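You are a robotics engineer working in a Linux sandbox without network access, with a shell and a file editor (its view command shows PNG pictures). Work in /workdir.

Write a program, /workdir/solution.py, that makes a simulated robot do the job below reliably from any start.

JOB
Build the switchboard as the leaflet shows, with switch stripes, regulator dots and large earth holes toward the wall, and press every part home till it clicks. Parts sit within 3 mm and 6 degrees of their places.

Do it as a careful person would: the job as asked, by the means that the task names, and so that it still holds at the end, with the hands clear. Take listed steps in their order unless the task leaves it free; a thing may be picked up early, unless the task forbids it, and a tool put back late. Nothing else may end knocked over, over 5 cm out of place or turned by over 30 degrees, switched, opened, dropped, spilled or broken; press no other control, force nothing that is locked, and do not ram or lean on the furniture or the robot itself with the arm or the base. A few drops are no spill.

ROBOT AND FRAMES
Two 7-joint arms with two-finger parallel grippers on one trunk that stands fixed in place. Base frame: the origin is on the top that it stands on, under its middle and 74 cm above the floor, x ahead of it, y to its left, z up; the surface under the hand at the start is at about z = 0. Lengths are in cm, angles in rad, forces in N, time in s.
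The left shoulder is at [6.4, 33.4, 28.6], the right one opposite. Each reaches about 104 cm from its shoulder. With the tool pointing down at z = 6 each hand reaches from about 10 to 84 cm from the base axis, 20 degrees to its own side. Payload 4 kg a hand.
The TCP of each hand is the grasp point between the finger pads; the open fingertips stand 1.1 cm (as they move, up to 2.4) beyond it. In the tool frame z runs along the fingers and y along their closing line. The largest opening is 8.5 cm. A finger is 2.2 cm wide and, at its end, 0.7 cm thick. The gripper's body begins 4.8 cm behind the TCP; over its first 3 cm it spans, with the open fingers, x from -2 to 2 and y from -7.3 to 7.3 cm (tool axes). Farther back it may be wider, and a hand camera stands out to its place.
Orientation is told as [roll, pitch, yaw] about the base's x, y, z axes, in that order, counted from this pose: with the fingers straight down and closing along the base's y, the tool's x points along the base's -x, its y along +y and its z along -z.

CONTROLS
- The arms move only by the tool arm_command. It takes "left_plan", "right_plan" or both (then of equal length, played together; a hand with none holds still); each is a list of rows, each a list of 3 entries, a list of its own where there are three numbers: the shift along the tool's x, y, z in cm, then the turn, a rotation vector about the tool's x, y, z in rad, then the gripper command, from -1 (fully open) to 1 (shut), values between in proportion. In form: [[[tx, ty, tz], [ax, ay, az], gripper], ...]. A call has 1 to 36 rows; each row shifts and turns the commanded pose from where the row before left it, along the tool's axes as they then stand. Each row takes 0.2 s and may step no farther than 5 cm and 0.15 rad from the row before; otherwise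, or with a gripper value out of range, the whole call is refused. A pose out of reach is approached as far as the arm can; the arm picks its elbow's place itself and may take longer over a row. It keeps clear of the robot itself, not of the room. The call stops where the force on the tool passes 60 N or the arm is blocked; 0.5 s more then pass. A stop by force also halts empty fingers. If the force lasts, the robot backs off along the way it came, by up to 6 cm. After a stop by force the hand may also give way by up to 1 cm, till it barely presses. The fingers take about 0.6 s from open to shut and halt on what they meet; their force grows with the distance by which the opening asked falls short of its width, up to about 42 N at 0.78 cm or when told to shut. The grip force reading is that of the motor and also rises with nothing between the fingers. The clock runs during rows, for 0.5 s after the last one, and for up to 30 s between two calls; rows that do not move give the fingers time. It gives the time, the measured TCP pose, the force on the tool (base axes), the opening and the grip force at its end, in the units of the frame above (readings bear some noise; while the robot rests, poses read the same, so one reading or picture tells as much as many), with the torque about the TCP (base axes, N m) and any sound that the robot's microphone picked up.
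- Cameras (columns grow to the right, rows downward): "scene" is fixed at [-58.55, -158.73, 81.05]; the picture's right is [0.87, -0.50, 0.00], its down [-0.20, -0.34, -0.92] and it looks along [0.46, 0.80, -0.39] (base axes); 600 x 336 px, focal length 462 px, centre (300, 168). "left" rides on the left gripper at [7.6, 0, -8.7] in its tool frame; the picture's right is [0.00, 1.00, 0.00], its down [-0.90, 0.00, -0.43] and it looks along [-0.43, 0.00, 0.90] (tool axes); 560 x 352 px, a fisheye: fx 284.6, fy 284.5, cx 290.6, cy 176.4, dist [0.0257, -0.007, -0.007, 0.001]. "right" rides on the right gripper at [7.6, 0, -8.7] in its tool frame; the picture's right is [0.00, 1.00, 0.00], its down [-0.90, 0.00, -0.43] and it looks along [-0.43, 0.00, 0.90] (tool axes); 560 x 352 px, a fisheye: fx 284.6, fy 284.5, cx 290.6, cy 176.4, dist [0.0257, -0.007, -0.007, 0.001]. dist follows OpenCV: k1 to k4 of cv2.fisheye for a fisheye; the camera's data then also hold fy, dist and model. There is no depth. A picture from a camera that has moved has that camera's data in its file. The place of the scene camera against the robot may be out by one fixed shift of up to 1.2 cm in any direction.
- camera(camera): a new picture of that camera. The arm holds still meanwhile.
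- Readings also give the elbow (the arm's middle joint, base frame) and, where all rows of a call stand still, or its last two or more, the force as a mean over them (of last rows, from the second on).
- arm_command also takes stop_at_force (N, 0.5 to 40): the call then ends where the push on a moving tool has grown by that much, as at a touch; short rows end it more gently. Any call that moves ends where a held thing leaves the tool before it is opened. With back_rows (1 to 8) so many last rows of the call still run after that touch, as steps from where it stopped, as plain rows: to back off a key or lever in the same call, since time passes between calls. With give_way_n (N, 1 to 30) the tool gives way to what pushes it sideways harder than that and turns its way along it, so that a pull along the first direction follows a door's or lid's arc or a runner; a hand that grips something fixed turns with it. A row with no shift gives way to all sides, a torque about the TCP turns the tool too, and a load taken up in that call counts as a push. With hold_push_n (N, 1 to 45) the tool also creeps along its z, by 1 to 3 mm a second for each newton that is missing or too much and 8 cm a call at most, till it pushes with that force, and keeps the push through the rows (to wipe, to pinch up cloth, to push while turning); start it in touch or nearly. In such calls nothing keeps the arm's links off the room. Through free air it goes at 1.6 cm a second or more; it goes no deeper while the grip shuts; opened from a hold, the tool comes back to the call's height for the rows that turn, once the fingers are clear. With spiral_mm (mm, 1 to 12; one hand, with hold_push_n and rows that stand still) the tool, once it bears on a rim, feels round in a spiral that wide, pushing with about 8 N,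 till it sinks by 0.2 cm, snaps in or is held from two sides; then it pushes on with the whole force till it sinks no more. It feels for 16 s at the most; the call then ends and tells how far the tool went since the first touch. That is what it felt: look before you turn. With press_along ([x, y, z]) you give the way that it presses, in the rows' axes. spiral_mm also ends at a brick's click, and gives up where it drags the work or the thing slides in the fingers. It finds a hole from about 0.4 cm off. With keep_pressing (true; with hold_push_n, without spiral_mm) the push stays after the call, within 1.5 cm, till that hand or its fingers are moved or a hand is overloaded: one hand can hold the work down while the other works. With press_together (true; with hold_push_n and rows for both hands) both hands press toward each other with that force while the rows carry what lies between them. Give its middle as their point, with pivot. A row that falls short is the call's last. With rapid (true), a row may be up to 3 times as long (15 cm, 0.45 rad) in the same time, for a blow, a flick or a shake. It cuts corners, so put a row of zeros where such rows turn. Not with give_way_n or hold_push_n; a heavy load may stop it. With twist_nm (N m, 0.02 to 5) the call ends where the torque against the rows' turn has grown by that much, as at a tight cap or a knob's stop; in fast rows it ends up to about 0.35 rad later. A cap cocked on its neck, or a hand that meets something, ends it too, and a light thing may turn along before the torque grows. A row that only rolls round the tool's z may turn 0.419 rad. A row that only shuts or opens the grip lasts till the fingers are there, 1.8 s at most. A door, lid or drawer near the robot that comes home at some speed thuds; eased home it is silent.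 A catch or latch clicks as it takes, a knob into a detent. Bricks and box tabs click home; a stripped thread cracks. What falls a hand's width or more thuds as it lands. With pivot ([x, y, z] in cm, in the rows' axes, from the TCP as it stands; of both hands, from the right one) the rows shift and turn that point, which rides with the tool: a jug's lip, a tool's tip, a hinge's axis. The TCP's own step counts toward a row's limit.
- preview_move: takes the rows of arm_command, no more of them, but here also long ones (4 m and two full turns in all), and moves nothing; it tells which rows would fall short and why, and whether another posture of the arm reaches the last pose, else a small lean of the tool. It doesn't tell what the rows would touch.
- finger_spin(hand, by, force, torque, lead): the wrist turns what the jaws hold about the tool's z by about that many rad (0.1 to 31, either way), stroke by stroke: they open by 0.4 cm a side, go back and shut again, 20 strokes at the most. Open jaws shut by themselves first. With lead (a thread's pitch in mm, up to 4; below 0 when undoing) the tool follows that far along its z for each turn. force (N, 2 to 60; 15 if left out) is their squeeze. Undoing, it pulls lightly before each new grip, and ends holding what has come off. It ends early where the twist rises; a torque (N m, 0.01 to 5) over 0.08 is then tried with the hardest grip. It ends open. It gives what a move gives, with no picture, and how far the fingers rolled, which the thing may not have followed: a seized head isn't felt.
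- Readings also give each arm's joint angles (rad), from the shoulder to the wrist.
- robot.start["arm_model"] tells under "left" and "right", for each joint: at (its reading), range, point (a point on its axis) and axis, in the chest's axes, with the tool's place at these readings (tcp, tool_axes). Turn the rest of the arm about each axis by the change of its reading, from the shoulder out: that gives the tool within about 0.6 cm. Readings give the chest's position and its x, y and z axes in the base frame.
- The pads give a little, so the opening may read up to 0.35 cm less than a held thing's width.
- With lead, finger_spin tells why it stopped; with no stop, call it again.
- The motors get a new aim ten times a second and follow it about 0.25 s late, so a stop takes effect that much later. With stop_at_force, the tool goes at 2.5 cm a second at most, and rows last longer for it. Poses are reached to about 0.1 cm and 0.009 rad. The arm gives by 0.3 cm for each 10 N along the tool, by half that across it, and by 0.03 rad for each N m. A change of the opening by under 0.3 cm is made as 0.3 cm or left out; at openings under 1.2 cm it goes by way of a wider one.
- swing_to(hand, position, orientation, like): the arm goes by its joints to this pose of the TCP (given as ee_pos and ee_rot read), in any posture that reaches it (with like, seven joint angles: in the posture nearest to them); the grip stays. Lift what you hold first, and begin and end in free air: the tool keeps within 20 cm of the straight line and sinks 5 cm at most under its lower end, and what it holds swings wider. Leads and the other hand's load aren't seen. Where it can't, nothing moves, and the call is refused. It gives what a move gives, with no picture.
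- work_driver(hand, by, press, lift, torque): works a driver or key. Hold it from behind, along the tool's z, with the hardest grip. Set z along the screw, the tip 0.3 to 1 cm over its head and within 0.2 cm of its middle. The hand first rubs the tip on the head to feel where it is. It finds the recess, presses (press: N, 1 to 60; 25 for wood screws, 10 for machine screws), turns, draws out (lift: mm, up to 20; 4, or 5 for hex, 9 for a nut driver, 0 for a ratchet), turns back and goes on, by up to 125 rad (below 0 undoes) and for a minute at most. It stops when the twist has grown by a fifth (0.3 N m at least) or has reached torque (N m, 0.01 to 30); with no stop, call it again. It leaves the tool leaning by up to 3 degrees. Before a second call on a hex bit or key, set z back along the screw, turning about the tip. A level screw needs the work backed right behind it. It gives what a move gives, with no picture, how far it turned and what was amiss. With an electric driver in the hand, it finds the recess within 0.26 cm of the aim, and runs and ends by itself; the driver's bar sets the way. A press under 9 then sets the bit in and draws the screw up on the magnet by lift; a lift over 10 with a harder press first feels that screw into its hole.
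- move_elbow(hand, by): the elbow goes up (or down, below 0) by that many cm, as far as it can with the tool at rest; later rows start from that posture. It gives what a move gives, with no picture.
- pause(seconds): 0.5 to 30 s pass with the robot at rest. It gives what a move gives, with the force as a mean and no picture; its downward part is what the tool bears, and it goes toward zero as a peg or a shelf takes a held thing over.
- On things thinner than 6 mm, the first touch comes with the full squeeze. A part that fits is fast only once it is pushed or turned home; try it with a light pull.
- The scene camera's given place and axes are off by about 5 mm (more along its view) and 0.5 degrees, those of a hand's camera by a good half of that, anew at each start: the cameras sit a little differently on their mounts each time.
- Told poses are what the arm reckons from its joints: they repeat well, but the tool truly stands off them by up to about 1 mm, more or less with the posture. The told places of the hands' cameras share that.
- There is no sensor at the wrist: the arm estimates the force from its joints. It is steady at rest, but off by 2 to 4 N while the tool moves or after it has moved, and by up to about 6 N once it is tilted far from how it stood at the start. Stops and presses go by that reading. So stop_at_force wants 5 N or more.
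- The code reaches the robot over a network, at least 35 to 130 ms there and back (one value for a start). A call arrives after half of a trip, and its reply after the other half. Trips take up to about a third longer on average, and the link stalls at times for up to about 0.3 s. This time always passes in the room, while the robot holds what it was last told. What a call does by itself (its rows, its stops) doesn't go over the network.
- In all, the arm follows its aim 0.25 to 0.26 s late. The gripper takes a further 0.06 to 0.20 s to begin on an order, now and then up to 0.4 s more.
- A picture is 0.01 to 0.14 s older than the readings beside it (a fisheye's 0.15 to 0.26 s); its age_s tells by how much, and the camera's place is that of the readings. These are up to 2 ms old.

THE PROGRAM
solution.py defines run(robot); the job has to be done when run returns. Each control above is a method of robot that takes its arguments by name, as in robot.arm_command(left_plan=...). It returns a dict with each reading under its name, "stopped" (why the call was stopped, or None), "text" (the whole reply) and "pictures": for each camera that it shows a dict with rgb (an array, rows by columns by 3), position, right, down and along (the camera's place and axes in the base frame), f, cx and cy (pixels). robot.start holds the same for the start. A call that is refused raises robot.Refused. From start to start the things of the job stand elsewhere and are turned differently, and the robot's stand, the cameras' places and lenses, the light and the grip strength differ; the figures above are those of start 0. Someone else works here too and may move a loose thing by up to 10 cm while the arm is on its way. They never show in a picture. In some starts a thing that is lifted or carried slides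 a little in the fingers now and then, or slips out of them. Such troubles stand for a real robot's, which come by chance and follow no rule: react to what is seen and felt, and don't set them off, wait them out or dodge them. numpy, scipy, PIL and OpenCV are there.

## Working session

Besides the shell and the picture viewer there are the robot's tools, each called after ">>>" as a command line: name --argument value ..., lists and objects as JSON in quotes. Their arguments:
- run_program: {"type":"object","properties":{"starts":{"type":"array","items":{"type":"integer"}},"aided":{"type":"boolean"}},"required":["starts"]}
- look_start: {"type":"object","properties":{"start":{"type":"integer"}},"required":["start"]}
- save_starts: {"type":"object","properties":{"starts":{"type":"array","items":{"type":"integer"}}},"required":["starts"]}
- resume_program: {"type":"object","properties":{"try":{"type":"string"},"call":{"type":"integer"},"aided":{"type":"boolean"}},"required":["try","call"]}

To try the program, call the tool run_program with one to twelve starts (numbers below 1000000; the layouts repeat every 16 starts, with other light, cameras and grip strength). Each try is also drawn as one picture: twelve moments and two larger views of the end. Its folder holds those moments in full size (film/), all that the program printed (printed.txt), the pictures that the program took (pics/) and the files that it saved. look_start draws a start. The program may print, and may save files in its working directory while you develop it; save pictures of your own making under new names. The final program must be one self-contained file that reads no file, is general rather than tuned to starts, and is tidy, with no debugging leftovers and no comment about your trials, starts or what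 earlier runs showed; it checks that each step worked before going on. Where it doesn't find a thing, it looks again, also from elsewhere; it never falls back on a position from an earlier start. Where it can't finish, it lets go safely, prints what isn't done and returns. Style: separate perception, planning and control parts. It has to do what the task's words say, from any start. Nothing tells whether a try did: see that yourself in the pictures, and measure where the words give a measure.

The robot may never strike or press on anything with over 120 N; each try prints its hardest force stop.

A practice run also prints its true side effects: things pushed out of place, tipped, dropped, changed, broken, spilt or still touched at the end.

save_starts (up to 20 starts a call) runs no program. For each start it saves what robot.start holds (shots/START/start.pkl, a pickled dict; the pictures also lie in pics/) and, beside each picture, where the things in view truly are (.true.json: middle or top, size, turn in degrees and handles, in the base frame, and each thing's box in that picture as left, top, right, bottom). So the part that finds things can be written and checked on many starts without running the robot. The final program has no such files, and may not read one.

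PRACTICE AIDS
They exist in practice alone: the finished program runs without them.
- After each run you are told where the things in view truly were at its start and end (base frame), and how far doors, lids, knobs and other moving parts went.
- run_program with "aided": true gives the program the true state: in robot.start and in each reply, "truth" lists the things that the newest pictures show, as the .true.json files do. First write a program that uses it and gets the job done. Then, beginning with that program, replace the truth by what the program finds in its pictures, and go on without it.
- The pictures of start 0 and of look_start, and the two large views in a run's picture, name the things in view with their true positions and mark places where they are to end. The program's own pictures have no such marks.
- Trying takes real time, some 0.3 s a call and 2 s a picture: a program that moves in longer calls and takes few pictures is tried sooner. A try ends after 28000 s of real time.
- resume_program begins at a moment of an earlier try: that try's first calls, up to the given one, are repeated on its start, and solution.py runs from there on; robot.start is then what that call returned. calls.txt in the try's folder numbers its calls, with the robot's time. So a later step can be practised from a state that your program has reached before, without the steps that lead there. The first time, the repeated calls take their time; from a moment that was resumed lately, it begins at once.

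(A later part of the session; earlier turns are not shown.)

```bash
    i = SEATS.index(seat); _log(f'=== seat {i} {seat.kind.name}'); dbg_dump((job, DBG['n'], i), f"s{DBG['n']:04d}.pkl")
_wrap(Job, 'fill', before=_fill)
def _take(job, m):
    p = m.part; d = sorted(p.doubts.values()) + [0]
    _log(f"take {m.pick.side[0]} {p.kind.name} at {p.centre} up {p.pose[2,2]:.2f} tilt {_tilt(m.pick.tool)} w {m.grasp.width:.1f}/{m.grasp.opening:.1f} cost {m.cost:.0f} doubt {d[1]:.1f} ->", 'seat' if m.goal.seating else m.goal.target[:2, 3], _tilt(m.goal.station.tool), _near(p.centre))
_wrap(Job, 'take', before=_take)
def _hold(r, pic, tool, kind, hold):
    c = kind.shape.centre; _log(f"  hold fit {r[1]:.2f} d {place(r[0], c) - place(hold, c)} rot {np.degrees(turn_vector(r[0][:3,:3] @ hold[:3,:3].T)).round(1)}", _near(place(tool @ r[0], c)))
_wrap(None, 'measure_hold', _hold)
_wrap(None, 'measure_seated', lambda r, pic, kind, home: _log(f"  seated fit {r[1]:.2f} off {r[0][:3,3]} rot {np.degrees(turn_vector(r[0][:3,:3])).round(1)}", _near(place(home, kind.shape.centre))))
def _feel(r, arm, goal, force, *a):
    if force != 10 or not r: _log(f"  feel {force} {'ok' if r else 'STOP'} left {(arm.tool - goal)[:3,3]} push {arm.push}")
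_wrap(Arm, 'feel', _feel)
def _line(r, arm, goal, *a, **k):
    if arm.push > 12 and not k: _log(f"    push {arm.push} z {arm.tool[2,3]}")
_wrap(Arm, 'line', _line)
_wrap(Scene, 'lose', before=lambda s, p: _log('  lose', p.kind.name, p.centre))
_wrap(Job, 'look_from', lambda r, job, st: _log('  view', st.side[0], place(inverse(job.scene.ground), r.eye).round(), len(job.scene.parts)))
_run = run
def run(robot):
    spy = Spy(robot); t0 = time.process_time()
    try:
        if RESUME:
            job, DBG['n'], i = dbg_load(RESUME, spy); np.random.seed(1)
            try:
                for seat in SEATS[i:STOP]: job.retry(job.fill, seat, attempts=10)
            except Trouble as e: _log('STOPPED', e)
            if STOP >= 16: job.finish()
        else:
            if STOP < 16: _wrap(Job, 'fill', before=lambda job, seat: (_ for _ in ()).throw(SystemExit) if SEATS.index(seat) >= STOP else None)
            _run(spy)
    except SystemExit: pass
    except Exception: traceback.print_exc(file=__import__('sys').stdout)
    _log('cpu', round(time.process_time() - t0))
EOF
cat > dev/build.py <<'EOF'
import sys,glob
src=''.join(open(f).read() for f in sorted(glob.glob('/workdir/src/*.py'),key=lambda f:f.split('/')[-1].split('_')[0]))
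a=dict(x.split('=') for x in sys.argv[1:] if '=' in x)
if 'final' not in sys.argv: src+=open('/workdir/dev/debug.py').read()+f"\nRESUME={a.get('resume','')!r}; STOP={a.get('stop',16)}\n"+(open(a['extra']).read() if 'extra' in a else '')
compile(src,'s','exec'); open('/workdir/solution.py','w').write(src); print(len(src.splitlines()),'lines')
EOF
python dev/build.py stop=2; python - <<'EOF'
exec(open('/workdir/dev/lib.py').read())
class R:
    Refused=RuntimeError
for s in range(16):
    r=R(); r.start=pickle.load(open(f'shots/{s}/start.pkl','rb')); j=Job(r); sc=find_board([j.overview]+[a.blank for a in j.arms.values()])[1]; t=time.time(); j.find_bearings(); t1=time.time()
    v=[[len(j.planner.views_of(c,j.scene.board[:3,3],[yaw_of(j.scene.board)+k*np.pi/2])) for k in range(4)] for c in SIDES]; t2=time.time()
    st,ar=j.planner.best_survey(SIDES); t3=time.time()
    cl=[j.planner.space(c,as_now=True).clearance(j.arms[c].joints,hand_balls(8.5,8.5)).round(1) for c in SIDES]
    print(s,round(sc,1),v,round(ar),cl,[j.planner.parked[c][:2].round(1) for c in SIDES],[len(j.planner.route(c,j.planner.parked[c],hand_balls(8.5,8.5))) for c in SIDES],np.diff([t,t1,t2,t3]))
EOF
```

```text
2221 lines
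0 4.5 [[7, 8, 5, 6], [8, 7, 8, 7]] 1370 [np.float64(3.0), np.float64(3.0)] [array([-1.2, -0. ]), array([-1.2, -0. ])] [2, 1] [1.27 0.02 0.87]
1 6.6 [[6, 6, 4, 7], [8, 6, 8, 6]] 1350 [np.float64(3.0), np.float64(3.0)] [array([-1.8, -0. ]), array([-1.2, -0. ])] [3, 1] [1.18 0.02 0.76]
2 8.5 [[7, 7, 8, 6], [2, 1, 4, 2]] 1381 [np.float64(3.0), np.float64(3.0)] [array([-1.2, -0. ]), array([-2., -0.])] [1, 3] [1.21 0.02 0.73]
3 8.7 [[4, 1, 2, 1], [8, 7, 7, 6]] 1397 [np.float64(3.0), np.float64(3.0)] [array([-1.8, -0. ]), array([-1.2, -0. ])] [3, 1] [1.18 0.02 0.67]
4 7.1 [[7, 7, 8, 6], [2, 1, 4, 1]] 1390 [np.float64(3.0), np.float64(3.0)] [array([-1.2, -0. ]), array([-1.8, -0. ])] [1, 3] [1.14 0.02 0.66]
5 7.2 [[7, 7, 8, 6], [2, 1, 4, 2]] 1378 [np.float64(3.0), np.float64(3.0)] [array([-1.2, -0. ]), array([-2., -0.])] [1, 3] [1.07 0.02 0.67]
6 6.2 [[7, 7, 8, 6], [2, 1, 5, 2]] 1380 [np.float64(3.0), np.float64(3.0)] [array([-1.2, -0. ]), array([-2., -0.])] [1, 3] [1.12 0.02 0.67]
7 5.9 [[6, 6, 4, 8], [8, 6, 8, 6]] 1433 [np.float64(3.0), np.float64(3.0)] [array([-2., -0.]), array([-1.2, -0. ])] [3, 1] [1.13 0.02 0.75]
8 7.9 [[8, 6, 8, 6], [4, 6, 6, 7]] 1366 [np.float64(3.0), np.float64(3.0)] [array([-1.2, -0. ]), array([-2., -0.])] [1, 3] [1.08 0.02 0.76]
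9 7.5 [[5, 5, 4, 6], [8, 6, 8, 6]] 1380 [np.float64(3.0), np.float64(3.0)] [array([-2., -0.]), array([-1.2, -0. ])] [4, 1] [1.13 0.02 0.71]
10 5.6 [[2, 2, 3, 0], [8, 8, 5, 7]] 1437 [np.float64(3.0), np.float64(3.0)] [array([-1.2, -0. ]), array([-1.2, -0. ])] [2, 1] [1.11 0.02 0.68]
11 7.4 [[4, 1, 2, 1], [8, 7, 7, 6]] 1393 [np.float64(3.0), np.float64(3.0)] [array([-1.8, -0. ]), array([-1.2, -0. ])] [3, 1] [1.09 0.02 0.65]
12 7.6 [[4, 1, 2, 2], [8, 7, 7, 6]] 1393 [np.float64(3.0), np.float64(3.0)] [array([-2., -0.]), array([-1.2, -0. ])] [3, 1] [1.12 0.02 0.69]
13 7.7 [[4, 1, 2, 1], [8, 7, 7, 6]] 1429 [np.float64(3.0), np.float64(3.0)] [array([-1.8, -0. ]), array([-1.2, -0. ])] [3, 1] [1.16 0.02 0.68]
14 8.5 [[4, 1, 2, 2], [8, 7, 7, 6]] 1425 [np.float64(3.0), np.float64(3.0)] [array([-2., -0.]), array([-1.2, -0. ])] [3, 1] [1.19 0.02 0.71]
15 7.3 [[4, 1, 2, 2], [8, 7, 7, 6]] 1375 [np.float64(3.0), np.float64(3.0)] [array([-2., -0.]), array([-1.2, -0. ])] [4, 1] [1.2  0.02 0.71]
```

```bash
cd /workdir && ls && wc -l src/*.py dev/debug.py && cat src/a_head.py src/b_product.py
```

```text
dev
pics
runs
shots
solution.py
src
start0
v
   118 src/a_head.py
   190 src/b_product.py
   136 src/bb_robot.py
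   154 src/c_picture.py
   126 src/d_fit.py
   156 src/e_sight.py
   375 src/f_scene.py
   158 src/g_space.py
   276 src/h_plan.py
    92 src/i_arm.py
   346 src/j_job.py
    92 dev/debug.py
  2219 total
"""Builds the modular switchboard with two arms and their hand cameras.

Sections: geometry, the product, perception, planning, control, the job.
Lengths are in cm, angles in rad, forces in N. A pose is a 4 x 4 matrix.
"""
import itertools
import re
import warnings
from dataclasses import dataclass, field, replace

import cv2
import numpy as np
from scipy import ndimage
from scipy.sparse.csgraph import dijkstra
from scipy.spatial import ConvexHull
from scipy.spatial.distance import cdist
from scipy.spatial.transform import Rotation

# ======================================================================================
# Geometry
# ======================================================================================

X, Y, Z = np.eye(3)
POINTING_DOWN = np.diag([-1.0, 1.0, -1.0])


class Trouble(Exception):
    """A step did not work; the job looks again and tries anew."""


def unit(v):
    return v / np.maximum(np.linalg.norm(v, axis=-1, keepdims=True), 1e-9)


def turn(vector):
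    return Rotation.from_rotvec(vector).as_matrix()


def turn_vector(matrix):
    return Rotation.from_matrix(matrix).as_rotvec()


def pose(position=(0, 0, 0), axes=np.eye(3)):
    result = np.eye(4)
    result[:3, :3], result[:3, 3] = axes, position
    return result


def flat_pose(x, y, z, yaw):
    c, s = np.cos(yaw), np.sin(yaw)
    return np.array([[c, -s, 0, x], [s, c, 0, y], [0, 0, 1, z], [0, 0, 0, 1.0]])


def inverse(a):
    return pose(-a[:3, :3].T @ a[:3, 3], a[:3, :3].T)


def place(a, points):
    return np.asarray(points, float) @ a[:3, :3].T + a[:3, 3]


def shifted(a, shift):
    result = np.array(a)
    result[..., :3, 3] += shift
    return result


def yaw_of(a):
    return np.arctan2(a[1, 0], a[0, 0])


def apart(a, b):
    """Horizontal distance between two points."""
    return float(np.hypot(a[0] - b[0], a[1] - b[1]))


def pose_gap(a, b):
    return np.linalg.norm(a[:3, 3] - b[:3, 3]), np.linalg.norm(turn_vector(a[:3, :3].T @ b[:3, :3]))


def tool_axes(yaw, tilt=0.0):
    """Tool axes with the camera toward yaw; a tilt above 0 lifts the camera."""
    return turn(Z * (yaw + np.pi)) @ turn(Y * tilt) @ POINTING_DOWN


def grid(*axes):
    return np.stack(np.meshgrid(*axes, indexing="ij"), -1).reshape(-1, len(axes)).astype(float)


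@dataclass
class Box:
    frame: np.ndarray
    half: np.ndarray

    @staticmethod
    def between(frame, low, high):
        low, high = np.array(low, float), np.array(high, float)
        return Box(frame @ pose((low + high) / 2), (high - low) / 2)

    def corners(self, margin=0.0):
        return place(self.frame, grid([-1, 1], [-1, 1], [-1, 1]) * (self.half + margin))

    def distance(self, points):
        excess = np.abs((points - self.frame[:3, 3]) @ self.frame[:3, :3]) - self.half
        outside = np.maximum(excess, 0)
        return np.sqrt((outside * outside).sum(-1)) + np.minimum(excess.max(-1), 0)


def line_distance(points, start, end):
    line, offset = end - start, points - start
    share = np.clip((offset * line).sum(-1) / (line * line).sum(-1), 0, 1)
    return np.linalg.norm(offset - share[..., None] * line, axis=-1)


def balls_along(start, end, count, radius):
    """Balls as rows of x, y, z and radius."""
    centres = np.linspace(start, end, count, axis=-2)
    return np.concatenate([centres, np.full(centres.shape[:-1] + (1,), radius)], -1)


# ======================================================================================
# The product
# ======================================================================================
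# A part's frame has its origin under its foot, z out of its face and y toward the end
# that belongs at the wall. The board's frame lies on its top, with y toward the wall.

TABLE, DARK, WHITE, GREY, RED, ORANGE = range(6)


def oblong(width, length, z, y=0.0):
    corners = np.array([[-1, -1], [1, -1], [1, 1], [-1, 1]]) * [width / 2, length / 2] + [0, y]
    return np.column_stack([corners, np.broadcast_to(z, 4)])


def disc(diameter, z, x=0.0, y=0.0):
    angle = (np.arange(16) + 0.5) * np.pi / 8
    radius = diameter / 2
    return np.column_stack([x + radius * np.cos(angle), y + radius * np.sin(angle), np.full(16, z)])


class Shape:
    """A stack of convex solids, each given as (material, rings of corners, marks on top).

    Faces that look alike form one patch; patch 0 is the background.
    """

    def __init__(self, *solids):
        faces, self.materials = [], [TABLE]

        def add_patch(polygons, material, span):
            faces.extend((polygon, len(self.materials), span) for polygon in polygons)
            self.materials.append(material)

        for material, rings, marks in solids:
            span = rings[0][:, 2].min(), rings[-1][:, 2].max()
            add_patch([rings[0][::-1]], material, span)
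            for low, high in zip(rings, rings[1:]):
                sides = [np.array([low[i - 1], low[i], high[i], high[i - 1]]) for i in range(len(low))]
                for group in [sides] if len(sides) > 4 else [[side] for side in sides]:
                    add_patch(group, material, span)
            add_patch([rings[-1]], material, span)
            for mark_material, ring in marks:
                add_patch([ring], mark_material, span)
        polygons, self.patches, self.spans = zip(*faces)
        self.patches, self.spans, self.materials = map(np.array, (self.patches, self.spans, self.materials))
        self.corners = np.concatenate(polygons)
        ends = np.cumsum([len(polygon) for polygon in polygons])
        self.faces = [np.arange(end - len(polygon), end) for polygon, end in zip(polygons, ends)]
        self.next_corner = np.concatenate([np.roll(face, -1) for face in self.faces])
        self.face_of_corner = np.repeat(np.arange(len(polygons)), [len(face) for face in self.faces])
        self.normals = np.array([unit(np.cross(p[1] - p[0], p[2] - p[1])) for p in polygons])
        self.middles = np.array([polygon.mean(0) for polygon in polygons])
        self.low, self.high = self.corners.min(0), self.corners.max(0)
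        self.centre = (self.low + self.high) / 2

    def box(self, at):
        return Box.between(at, self.low, self.high)

    def facing(self, eye):
        return ((eye - self.middles) * self.normals).sum(1) > 0

    def resting(self, down):
        """The pose on a level surface after tipping onto the side in this direction."""
        planes = ConvexHull(self.corners).equations
        rate = planes[:, :3] @ down
        way = -(planes[:, :3] @ self.centre + planes[:, 3]) / np.where(rate > 1e-6, rate, np.nan)
        plane = planes[np.nanargmin(way)]
        hinge = unit(np.cross(down, -Z)) if abs(down[2]) < 0.5 else Y
        rough = turn(hinge * np.arccos(-down[2]))
        axes = turn(np.cross(rough @ plane[:3], -Z)) @ rough
        return pose([*-(axes @ self.centre)[:2], -plane[3]], axes)


@dataclass(eq=False)
class Kind:
    """What is known about one sort of part."""
    name: str
    family: str
    shape: Shape
    symmetry: int           # turns about z that look alike; 0 for a round part
    grip_height: float      # where the pads hold it
    press_height: float     # where the fingertips press it
    press_opening: float = 0.0
    grip_offset: float = 0.0
    sink: float = 2.0       # its way down from the first touch to home
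    least_entry: float = 0.55
    entry_force: float = 20.0

    def __post_init__(self):
        self.grip_point = np.array([self.grip_offset, 0, self.grip_height])
        sides = [X, -X] if self.symmetry == 0 else [X, -X, Y, -Y]
        self.rests = [self.shape.resting(down) for down in [-Z, *sides, Z]]

    def grip_width(self, axis):
        return COVER_BAR if self.family == "cover" else float(self.shape.high[axis] - self.shape.low[axis])

    def alike(self):
        """The turns of the part's frame that leave the part as it is."""
        return [flat_pose(0, 0, 0, yaw) for yaw in np.linspace(0, 2 * np.pi, self.symmetry or 12, endpoint=False)]


FACE = 2.9
COVER_BAR = 2.8


def module(width, plate, marks=(), *extras):
    body = [oblong(width - 0.85, 3.4, 0), oblong(width - 0.25, 4.0, 0.3), oblong(width - 0.25, 4.0, 2.05)]
    return Shape((DARK, body, ()), (plate, [oblong(width, 4.5, 2.05), oblong(width, 4.5, FACE)], marks), *extras)


def switch(name, rocker, stripe):
    def sloped(ring):
        return ring + np.outer(0.33 + 0.085 * ring[:, 1], Z)

    foot = oblong(1.7, 3.8, FACE)
    solid = rocker, [foot, sloped(foot)], [(stripe, sloped(oblong(0.9, 0.4, FACE, 1.25)))]
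    return Kind(name, "narrow", module(2.2, WHITE, (), solid), 1, 2.47, FACE + 0.33)


def stud(material, diameter, height, z=FACE):
    return material, [disc(diameter, z), disc(diameter, z + height)], ()


def dots(*spots):
    return [(DARK, disc(diameter, FACE, x, y)) for x, y, diameter in spots]


WHITE_SWITCH = switch("white switch", WHITE, DARK)
RED_SWITCH = switch("red switch", RED, WHITE)
BLANK = Kind("blank", "narrow", module(2.2, GREY), 2, 2.47, FACE)
INDICATOR = Kind("indicator", "narrow", module(2.2, WHITE, (), stud(WHITE, 0.95, 0.7)), 2, 2.47, FACE, 1.8)
OUTLET = Kind("outlet", "wide", module(4.5, WHITE, dots(
    (0, 1.2, 0.84), (-0.85, -0.15, 0.54), (0.85, -0.15, 0.54), (-0.96, -1.2, 0.6), (0.96, -1.2, 0.6))), 1, 2.47, FACE)
REGULATOR = Kind("regulator", "wide", module(4.5, WHITE, dots(*[
    (1.8 * np.sin(angle), 1.8 * np.cos(angle), 0.37 + 0.08 * angle) for angle in np.linspace(-1.75, 1.75, 5)]),
    stud(DARK, 0.6, 1.0)), 1, 2.47, FACE, 1.8)
LENS = Kind("lens", "cap", Shape(stud(ORANGE, 1.63, 1.4, 0)), 0, 1.15, 1.4,
            sink=0.7, least_entry=0.3, entry_force=6)
KNOB = Kind("regulator grip", "cap", Shape(stud(DARK, 2.66, 1.6, 0)), 0, 1.2, 1.6,
            sink=0.95, least_entry=0.4, entry_force=6)
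SMALL_KINDS = [WHITE_SWITCH, RED_SWITCH, BLANK, INDICATOR, OUTLET, REGULATOR, LENS, KNOB]


def cover_shape():
    def bar(width, length, x, y):
        return WHITE, [oblong(width, length, z, y) + X * x for z in (0, 0.7)], ()

    return Shape(bar(18.6, COVER_BAR, 0, 0), bar(18.6, 2.1, 0, 7.15), bar(18.6, 2.1, 0, -7.15),
                 bar(2.1, 16.4, 10.35, 0), bar(2.1, 16.4, -10.35, 0))


COVER = Kind("cover", "cover", cover_shape(), 2, 1.1, 0.7, grip_offset=1.15, sink=1.35, least_entry=0.3, entry_force=6)

PITCH, ROW, BOARD_TOP, BATTEN = 2.3, 3.75, 5.15, 1.6


@dataclass(eq=False)
class Seat:
    """Where a part belongs: its column, its row (1 is at the wall) and its foot over the board's top."""
    kind: Kind
    column: float
    row: int
    foot: float = -2.0

    def pose(self, board):
        return board @ pose((self.column * PITCH, self.row * ROW, self.foot))


# The leaflet's steps, in its order.
SEATS = [
    Seat(WHITE_SWITCH, -3.5, 1), Seat(WHITE_SWITCH, -2.5, 1), Seat(WHITE_SWITCH, -1.5, 1), Seat(BLANK, -0.5, 1),
    Seat(WHITE_SWITCH, 0.5, 1), Seat(WHITE_SWITCH, 1.5, 1), Seat(REGULATOR, 3, 1),
    Seat(OUTLET, -3, -1), Seat(RED_SWITCH, -1.5, -1), Seat(INDICATOR, -0.5, -1),
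    Seat(BLANK, 0.5, -1), Seat(RED_SWITCH, 1.5, -1), Seat(OUTLET, 3, -1),
    Seat(LENS, -0.5, -1, 0.9), Seat(KNOB, 3, 1, 0.95),
    Seat(COVER, 0, 0, 0.05),
]


def board_shape():
    slots = [(DARK, oblong(seat.kind.shape.high[0] * 2 - 0.12, 4.09, 0, seat.row * ROW) + X * seat.column * PITCH)
             for seat in SEATS if seat.foot < 0]
    rim = [oblong(22.2, 15.8, -0.01), oblong(22.2, 15.8, 0)]
    return Shape((WHITE, rim, [(GREY, oblong(21.78, 15.4, 0)), *slots]))


BOARD = board_shape()
LEAFLET_WIDTH, LEAFLET_HEIGHT, LEAFLET_LEAN = 42.3, 31.0, 1.075
```

```bash
cd /workdir && cat src/i_arm.py src/j_job.py
```

```text
# ======================================================================================
# Control
# ======================================================================================

class Arm:
    """Moves one arm and keeps its readings. Rows count from the aim, which is the commanded pose."""

    def __init__(self, robot, side):
        self.robot, self.side = robot, side
        self.kinematics = Kinematics(robot.start["arm_model"][side], np.array(robot.start["chest position"]))
        self.mount = np.eye(4)
        self.sounds = []
        self.read(robot.start)
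        self.aim, self.asked_opening = self.tool, WIDEST
        self.blank = self.picture(robot.start)
        self.camera = inverse(self.tool) @ self.blank.frame

    def read(self, reply):
        side = self.side
        axes = Rotation.from_euler("xyz", reply[side + "_ee_rot"]).as_matrix() @ POINTING_DOWN
        self.tool, self.joints = pose(reply[side + "_ee_pos"], axes), np.array(reply[side + "_joint angles"])
        self.opening, self.push = reply[side + "_opening"], reply[side + "_ft_force"][2]
        self.sounds += re.findall("snap|pop", str(reply.get("heard")))

    def call(self, control, goal, **arguments):
        """Runs a control that moves toward the goal; tells whether it ran to its end."""
        try:
            reply = control(**arguments)
        except self.robot.Refused as refusal:
            raise Trouble(f"the {self.side} arm refused a move: {refusal}") from refusal
        self.read(reply)
        short = any("out of reach" in key for key in reply)
        self.aim = self.tool if short or reply["stopped"] else goal
        if short and pose_gap(self.tool, goal)[0] > 0.3:
            raise Trouble(f"the {self.side} arm fell short of its aim")
        return not reply["stopped"]

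    def line(self, goal, step=4.0, **options):
        """Goes straight to the goal; tells whether nothing stopped it."""
        start, axes = self.aim, self.aim[:3, :3]
        shift, spin = goal[:3, 3] - start[:3, 3], turn_vector(axes.T @ goal[:3, :3])
        count = int(np.clip(np.ceil(max(np.linalg.norm(shift) / step, np.linalg.norm(spin) / 0.12)), 1, 36))
        command, rows = float(np.clip(1 - 2 * self.asked_opening / WIDEST, -1, 1)), []
        for _ in range(count):
            rows.append([(axes.T @ shift / count).tolist(), (spin / count).tolist(), command])
            axes = axes @ turn(spin / count)
        done = self.call(self.robot.arm_command, goal, **{self.side + "_plan": rows}, **options)
        if not done and np.linalg.norm(shift) > 0.1:
            way = unit(shift) * (unit(shift) @ (self.tool - start)[:3, 3])
            self.aim = pose(start[:3, 3] + way, goal[:3, :3] if np.linalg.norm(spin) < 0.01 else self.tool[:3, :3])
        return done

    def feel(self, goal, force, step=0.4):
        """Goes slowly to the goal; tells whether it got there without meeting this force."""
        return self.line(goal, step, stop_at_force=force)

    def back_off(self, goal):
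        """Goes straight to the goal, though the fingers report on the way that they are empty now."""
        if not self.line(goal) and not self.line(goal):
            raise Trouble(f"the {self.side} hand is caught")

    def grip(self, opening):
        if opening != self.asked_opening:
            self.asked_opening = opening
            self.line(self.aim)

    def swing(self, joints, tool=None):
        tool = self.kinematics.forward(joints)[2] if tool is None else tool
        with warnings.catch_warnings(action="ignore"):
            angles = Rotation.from_matrix(tool[:3, :3] @ POINTING_DOWN).as_euler("xyz")
        return self.call(self.robot.swing_to, tool, hand=self.side, position=tool[:3, 3].tolist(),
                         orientation=angles.tolist(), like=joints.tolist())

    def ease(self):
        """Takes the aim up to where the tool is, so that it no longer pushes."""
        lag = self.tool[2, 3] - self.aim[2, 3]
        if lag > 0.15:
            self.line(shifted(self.aim, (lag - 0.08) * Z))

    def clicked(self):
        return self.sounds[-1:] == ["snap"]

    def picture(self, reply):
        picture = Picture.from_reply(reply["pictures"][self.side], self.mount)
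        picture.hide(finger_boxes(self.tool, self.opening), 0.12)
        return picture

    def look(self):
        self.read(self.robot.pause(seconds=0.5))
        return self.picture(self.robot.camera(camera=self.side))


# ======================================================================================
# The job
# ======================================================================================

HARDEST_PRESS = 52.0


class Job:
    def __init__(self, robot):
        self.arms = {side: Arm(robot, side) for side in SIDES}
        self.overview = Picture.from_reply(robot.start["pictures"]["scene"])
        self.scene = self.planner = None
        self.load = None    # (part, grasp) while the active arm holds something

    @property
    def arm(self):
        return self.arms[self.planner.active]

    def build(self):
        self.find_bearings()
        for side in sorted(SIDES, key=lambda side: -apart(self.arms[side].kinematics.shoulder, self.scene.board[:3, 3])):
            self.retry(self.measure_board, side)
            self.retry(self.survey, [side], 250)
        self.retry(self.survey, SIDES, 40)
        for seat in SEATS:
            self.retry(self.fill, seat, attempts=10)

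    def retry(self, step, *arguments, attempts=3):
        for attempt in range(attempts):
            try:
                return step(*arguments)
            except Trouble as trouble:
                if attempt == attempts - 1:
                    raise
                print(f"Trying again, since {trouble}.")
                self.get_clear()

    def finish(self):
        """Lets go of what is held, and takes both hands away."""
        if self.planner is not None and self.planner.active is not None:
            self.get_clear()
            for side in SIDES:
                self.park(side)

    # ---- getting about

    def follow(self, arm, goal, hand, tool=None):
        route = self.planner.route(arm.side, goal, hand, self.load is not None)
        for joints in route:
            done = arm.swing(joints, tool if joints is route[-1] else None)
            self.check_load()
            if not done:
                raise Trouble(f"the {arm.side} arm was stopped on its way")

    def park(self, side):
        arm, goal = self.arms[side], self.planner.parked[side]
        if np.abs(arm.joints - goal).max() > 0.1:
            self.follow(arm, goal, hand_balls(arm.opening, arm.opening))

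    def travel(self, station, opening=None):
        """Brings the station's arm to hover there, with the other arm out of the way."""
        self.park(next(side for side in SIDES if side != station.side))
        self.planner.active = station.side
        arm = self.arm
        if opening is not None:
            arm.grip(opening)
        hand = hand_balls(arm.opening, arm.opening)
        if self.load is not None:
            hand = np.concatenate([hand, load_balls(self.load[0].kind, self.load[1].hold)])
        distance, angle = pose_gap(arm.aim, station.hover)
        if distance < 2.5 and angle < 0.3 and np.abs(arm.joints - station.joints).max() < 0.5:
            arm.back_off(station.hover)
            self.check_load()
        else:
            self.follow(arm, station.joints, hand, station.hover)

    def check_load(self):
        if self.load is not None and self.arm.opening < self.load[1].width - 0.6:
            part, self.load = self.load[0], None
            self.scene.search_again(self.arm.tool[:3, 3], 10)
            raise Trouble(f"the {part.kind.name} slipped out of the fingers")

    def get_clear(self):
        """After trouble: lifts the hand and sets down what it holds."""
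        if self.planner.active is None:
            return
        arm = self.arm
        if self.load is None and arm.asked_opening < arm.opening - 0.5:
            arm.grip(arm.opening + 0.8)
        arm.back_off(shifted(arm.aim, max(0.0, 9.0 - arm.aim[2, 3]) * Z))
        if self.load is not None:
            self.deliver(self.planner.any_goal(arm.side, *self.load), None)

    # ---- looking

    def take_picture(self):
        picture = self.arm.look()
        picture.robot = np.concatenate([MAST_BALLS, *[
            arm.kinematics.balls(arm.joints, arm.opening)[:20 if arm is self.arm else None] for arm in self.arms.values()]])
        return picture

    def look_from(self, station):
        self.travel(station, WIDEST)
        picture = self.take_picture()
        self.scene.note_leaflet(picture)
        self.scene.note(picture)
        return picture

    def find_bearings(self):
        """Finds the board, the leaflet and the wall, from higher up if the first pictures do not show them."""
        pictures = [self.overview] + [arm.blank for arm in self.arms.values()]
        for attempt in range(4):
            board, strength = find_board(pictures)
            if strength > 1.0:
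                break
            for arm in self.arms.values():
                arm.line(shifted(arm.aim, (12 if attempt == 0 else 0) * Z))
                arm.line(arm.aim @ flat_pose(0, 0, 0, -1.3 * np.sign(arm.joints[6]) * arm.kinematics.signs[6]))
                pictures.append(arm.look())
        else:
            raise Trouble("the board is not to be seen")
        self.scene = Scene(find_board(pictures, facing_wall(board, pictures))[0])
        for picture in pictures:
            self.scene.note_from_afar(picture)
        for picture in pictures[1:]:
            self.scene.note_cover(picture)
        self.planner = Planner(self.scene, self.arms)

    def measure_board(self, side):
        """Looks at the empty board from all round; that gives its place and the camera's own error."""
        scene, arm, pictures = self.scene, self.arms[side], []
        headings = list(yaw_of(scene.board) + np.arange(4) * np.pi / 2)
        while headings:
            views = [self.planner.views_of(side, scene.board[:3, 3], [yaw]) or
                     self.planner.views_of(side, scene.board[:3, 3], [yaw - 0.6, yaw + 0.6], (28, 40)) for yaw in headings]
            best = int(np.argmin([stations[0].cost if stations else np.inf for stations in views]))
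            headings.pop(best)
            if views[best]:
                self.travel(views[best][0], WIDEST)
                pictures.append(self.take_picture())
        if len(pictures) < 2:
            raise Trouble(f"the {side} hand cannot look at the board")
        board, correction, fit = calibrate(pictures, find_board(pictures, scene.board)[0], 1.0)
        if fit < 0.75:
            raise Trouble("the board's edges are not clear")
        scene.board = scene.boards[side] = board
        arm.mount = arm.mount @ correction
        for picture in pictures:
            picture.frame = picture.frame @ correction
            scene.note_leaflet(picture)
        for picture in pictures:
            scene.note(picture)

    def survey(self, sides, least_area):
        """Looks over the table as long as a view shows this many square cm that are unsearched."""
        for _ in range(12):
            station, area = self.planner.best_survey(sides)
            if area < least_area:
                break
            self.look_from(station)

    def look_closely(self, part, yaws):
        views = [station for side in SIDES for station in self.planner.views_of(side, part.centre, yaws, (20, 26))]
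        if views:
            self.look_from(min(views, key=lambda station: station.cost))

    def parts_for(self, seat):
        """The loose parts of the seat's kind; searches for one if none is known."""
        scene, inspected = self.scene, []
        for rounds_left in (2, 1, 0):
            for _ in range(25):
                parts = [part for part in scene.parts if part.kind is seat.kind]
                if parts:
                    return sorted(parts, key=lambda part: (part.pose[2, 2] < 0.9, apart(part.centre, self.arm.tool[:3, 3])))
                doubtful = [part for part in scene.parts if seat.kind in part.doubts and part not in inspected]
                surplus = [part for part in doubtful if scene.spare(part.kind) > 0]
                station, area = self.planner.best_survey(SIDES)
                if surplus or (doubtful and area < 3):
                    part = min(surplus or doubtful, key=lambda part: part.doubts[seat.kind])
                    inspected.append(part)
                    self.look_closely(part, np.arctan2(*part.pose[1::-1, 2]) + np.linspace(-0.8, 0.8, 5))
                elif area >= 3:
                    self.look_from(station)
                else:
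                    break
            scene.search_again(scene.board[:3, 3], 40)
        raise Trouble(f"no {seat.kind.name} is to be found")

    # ---- working

    def fill(self, seat):
        for _ in range(6):
            move = self.approach(seat)
            self.take(move)
            if self.deliver(move.goal, seat):
                self.press(seat)
                return
        raise Trouble(f"the {seat.kind.name} does not come to stand upright")

    def approach(self, seat):
        """Hovers over a part for the seat, which has just been measured; gives the move for it."""
        move = None
        for _ in range(8):
            parts, visited = self.parts_for(seat), move
            move = visited and visited.part in parts and self.planner.next_move([visited.part], seat)
            move = move or self.planner.next_move(parts, seat)
            if not move:
                raise Trouble(f"no hand can take a {seat.kind.name}")
            part = move.part
            if visited and visited.part is part and part.age > 1:
                self.look_closely(part, np.random.uniform(0, 2 * np.pi) + np.arange(3) * 2.1)
                move = None
                continue
            distance, angle = pose_gap(self.arms[move.pick.side].tool, move.pick.hover)
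            self.reach(move)
            if part.age <= 1 and visited and distance < 2.5 and angle < 0.3:
                return move
            self.scene.note(self.take_picture())
        raise Trouble(f"the {seat.kind.name} cannot be made out")

    def reach(self, move):
        try:
            self.travel(move.pick, move.grasp.opening)
        except Trouble:
            move.part.failed.append(move.pick.tool)
            raise

    def take(self, move):
        arm, part, grasp = self.arm, move.part, move.grasp
        part.failed.append(move.pick.tool)
        part.age = 99
        if not arm.feel(move.pick.tool, 10, 0.6):
            arm.back_off(move.pick.hover)
            raise Trouble(f"the fingers met something at the {part.kind.name}")
        arm.grip(0)
        if abs(arm.opening - grasp.width) > 0.45:
            arm.grip(grasp.opening)
            arm.back_off(move.pick.hover)
            raise Trouble(f"the fingers did not get the {part.kind.name}")
        self.scene.parts.remove(part)
        self.load = part, grasp
        arm.back_off(move.pick.hover)
        self.check_load()

    def deliver(self, goal, seat):
        """Carries the load to its goal and lets go of it there; tells whether that is its seat."""
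        part = self.load[0]
        for _ in range(5):
            self.travel(goal.station)
            if self.see_load() < 0.5 and goal.seating:
                raise Trouble(f"the {part.kind.name} does not show between the fingers as it should")
            arm, grasp = self.arm, self.load[1]
            exact = self.planner.goal_at(arm.side, part, grasp, goal.target, goal.seating, arm.joints)
            if exact is None:
                goal = self.planner.any_goal(arm.side, part, grasp)
            elif pose_gap(exact.station.hover, arm.tool)[1] > 0.3:
                goal = exact
            elif not goal.seating:
                self.stand(exact)
                return False
            elif self.insert(exact, seat):
                return True
        raise Trouble(f"the {part.kind.name} does not go into its place")

    def see_load(self):
        """Measures how the load sits between the fingers; gives the quality of the fit."""
        (part, grasp), picture, tool = self.load, self.take_picture(), self.arm.tool
        self.check_load()
        hold, fit = measure_hold(picture, tool, part.kind, grasp.hold)
        if fit >= 0.5:
            self.load = part, replace(grasp, hold=hold)
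        picture.hide([part.kind.shape.box(tool @ self.load[1].hold)], 0.4)
        if part.kind is not COVER:
            self.scene.note(picture)
        return fit

    def stand(self, goal):
        arm, (part, grasp), station = self.arm, self.load, goal.station
        self.travel(station)
        for force in (6, 9):
            arm.feel(shifted(station.tool, -0.15 * Z), force, 0.5)
            self.check_load()
            if arm.tool[2, 3] < station.tool[2, 3] + 0.4:
                break
        else:
            arm.back_off(station.hover)
            raise Trouble(f"the {part.kind.name} met something on its way down")
        arm.ease()
        self.load = None
        self.scene.parts.append(Part(part.kind, goal.target, doubts=part.doubts))
        arm.grip(grasp.opening)
        arm.back_off(station.hover)

    def insert(self, goal, seat):
        """Pushes the held part into its seat and lets go; if it does not enter, lifts it again and says so."""
        arm, (part, grasp) = self.arm, self.load
        kind, home = part.kind, goal.target @ inverse(grasp.hold)
        tips = lowest(carried(home, hand_balls(grasp.width, grasp.width))) - self.scene.board[2, 3]
        arm.sounds.clear()
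        self.travel(goal.station)
        arm.line(shifted(home, (kind.sink + 0.5) * Z))
        arm.feel(shifted(home, max(0.0, 0.1 - tips) * Z), kind.entry_force, 0.25)
        self.check_load()
        if arm.tool[2, 3] - home[2, 3] > kind.sink - kind.least_entry:
            arm.back_off(goal.station.hover)
            return False
        arm.ease()
        self.load = None
        arm.grip(grasp.width + 0.8)
        arm.back_off(shifted(goal.station.hover, 0.5 * Z))
        return True

    def press(self, seat):
        """Presses the part until it clicks, and checks with a picture that it is home."""
        kind, clicked = seat.kind, self.arm.clicked()
        station, home = self.planner.press_station(seat)
        self.travel(station, kind.press_opening)
        arm = self.arm
        arm.sounds[:] = ["snap"] * clicked
        arm.line(shifted(home, (kind.sink + 0.3) * Z))
        arm.feel(shifted(home, -0.6 * Z), 25, 0.25)
        for _ in range(12):
            if arm.clicked() or arm.push > HARDEST_PRESS or arm.tool[2, 3] > home[2, 3] + kind.sink - 0.3:
                break
            arm.line(shifted(arm.aim, -0.3 * Z))
        height = arm.tool[2, 3] - home[2, 3]
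        arm.back_off(shifted(station.hover, 2 * Z))
        arm.grip(WIDEST)
        offset, fit = measure_seated(self.take_picture(), kind, seat.pose(self.scene.boards[arm.side]))
        if not arm.clicked():
            raise Trouble(f"the {kind.name} did not click home")
        self.scene.seated.append(seat)


def run(robot):
    np.random.seed(0)
    job = Job(robot)
    for step in (job.build, job.finish):
        try:
            step()
        except Trouble as trouble:
            print(f"Stopped, since {trouble}.")
    undone = [seat.kind.name for seat in SEATS if job.scene is None or seat not in job.scene.seated]
    print("Not fitted: " + ", ".join(undone) if undone else "The switchboard is built.")
```

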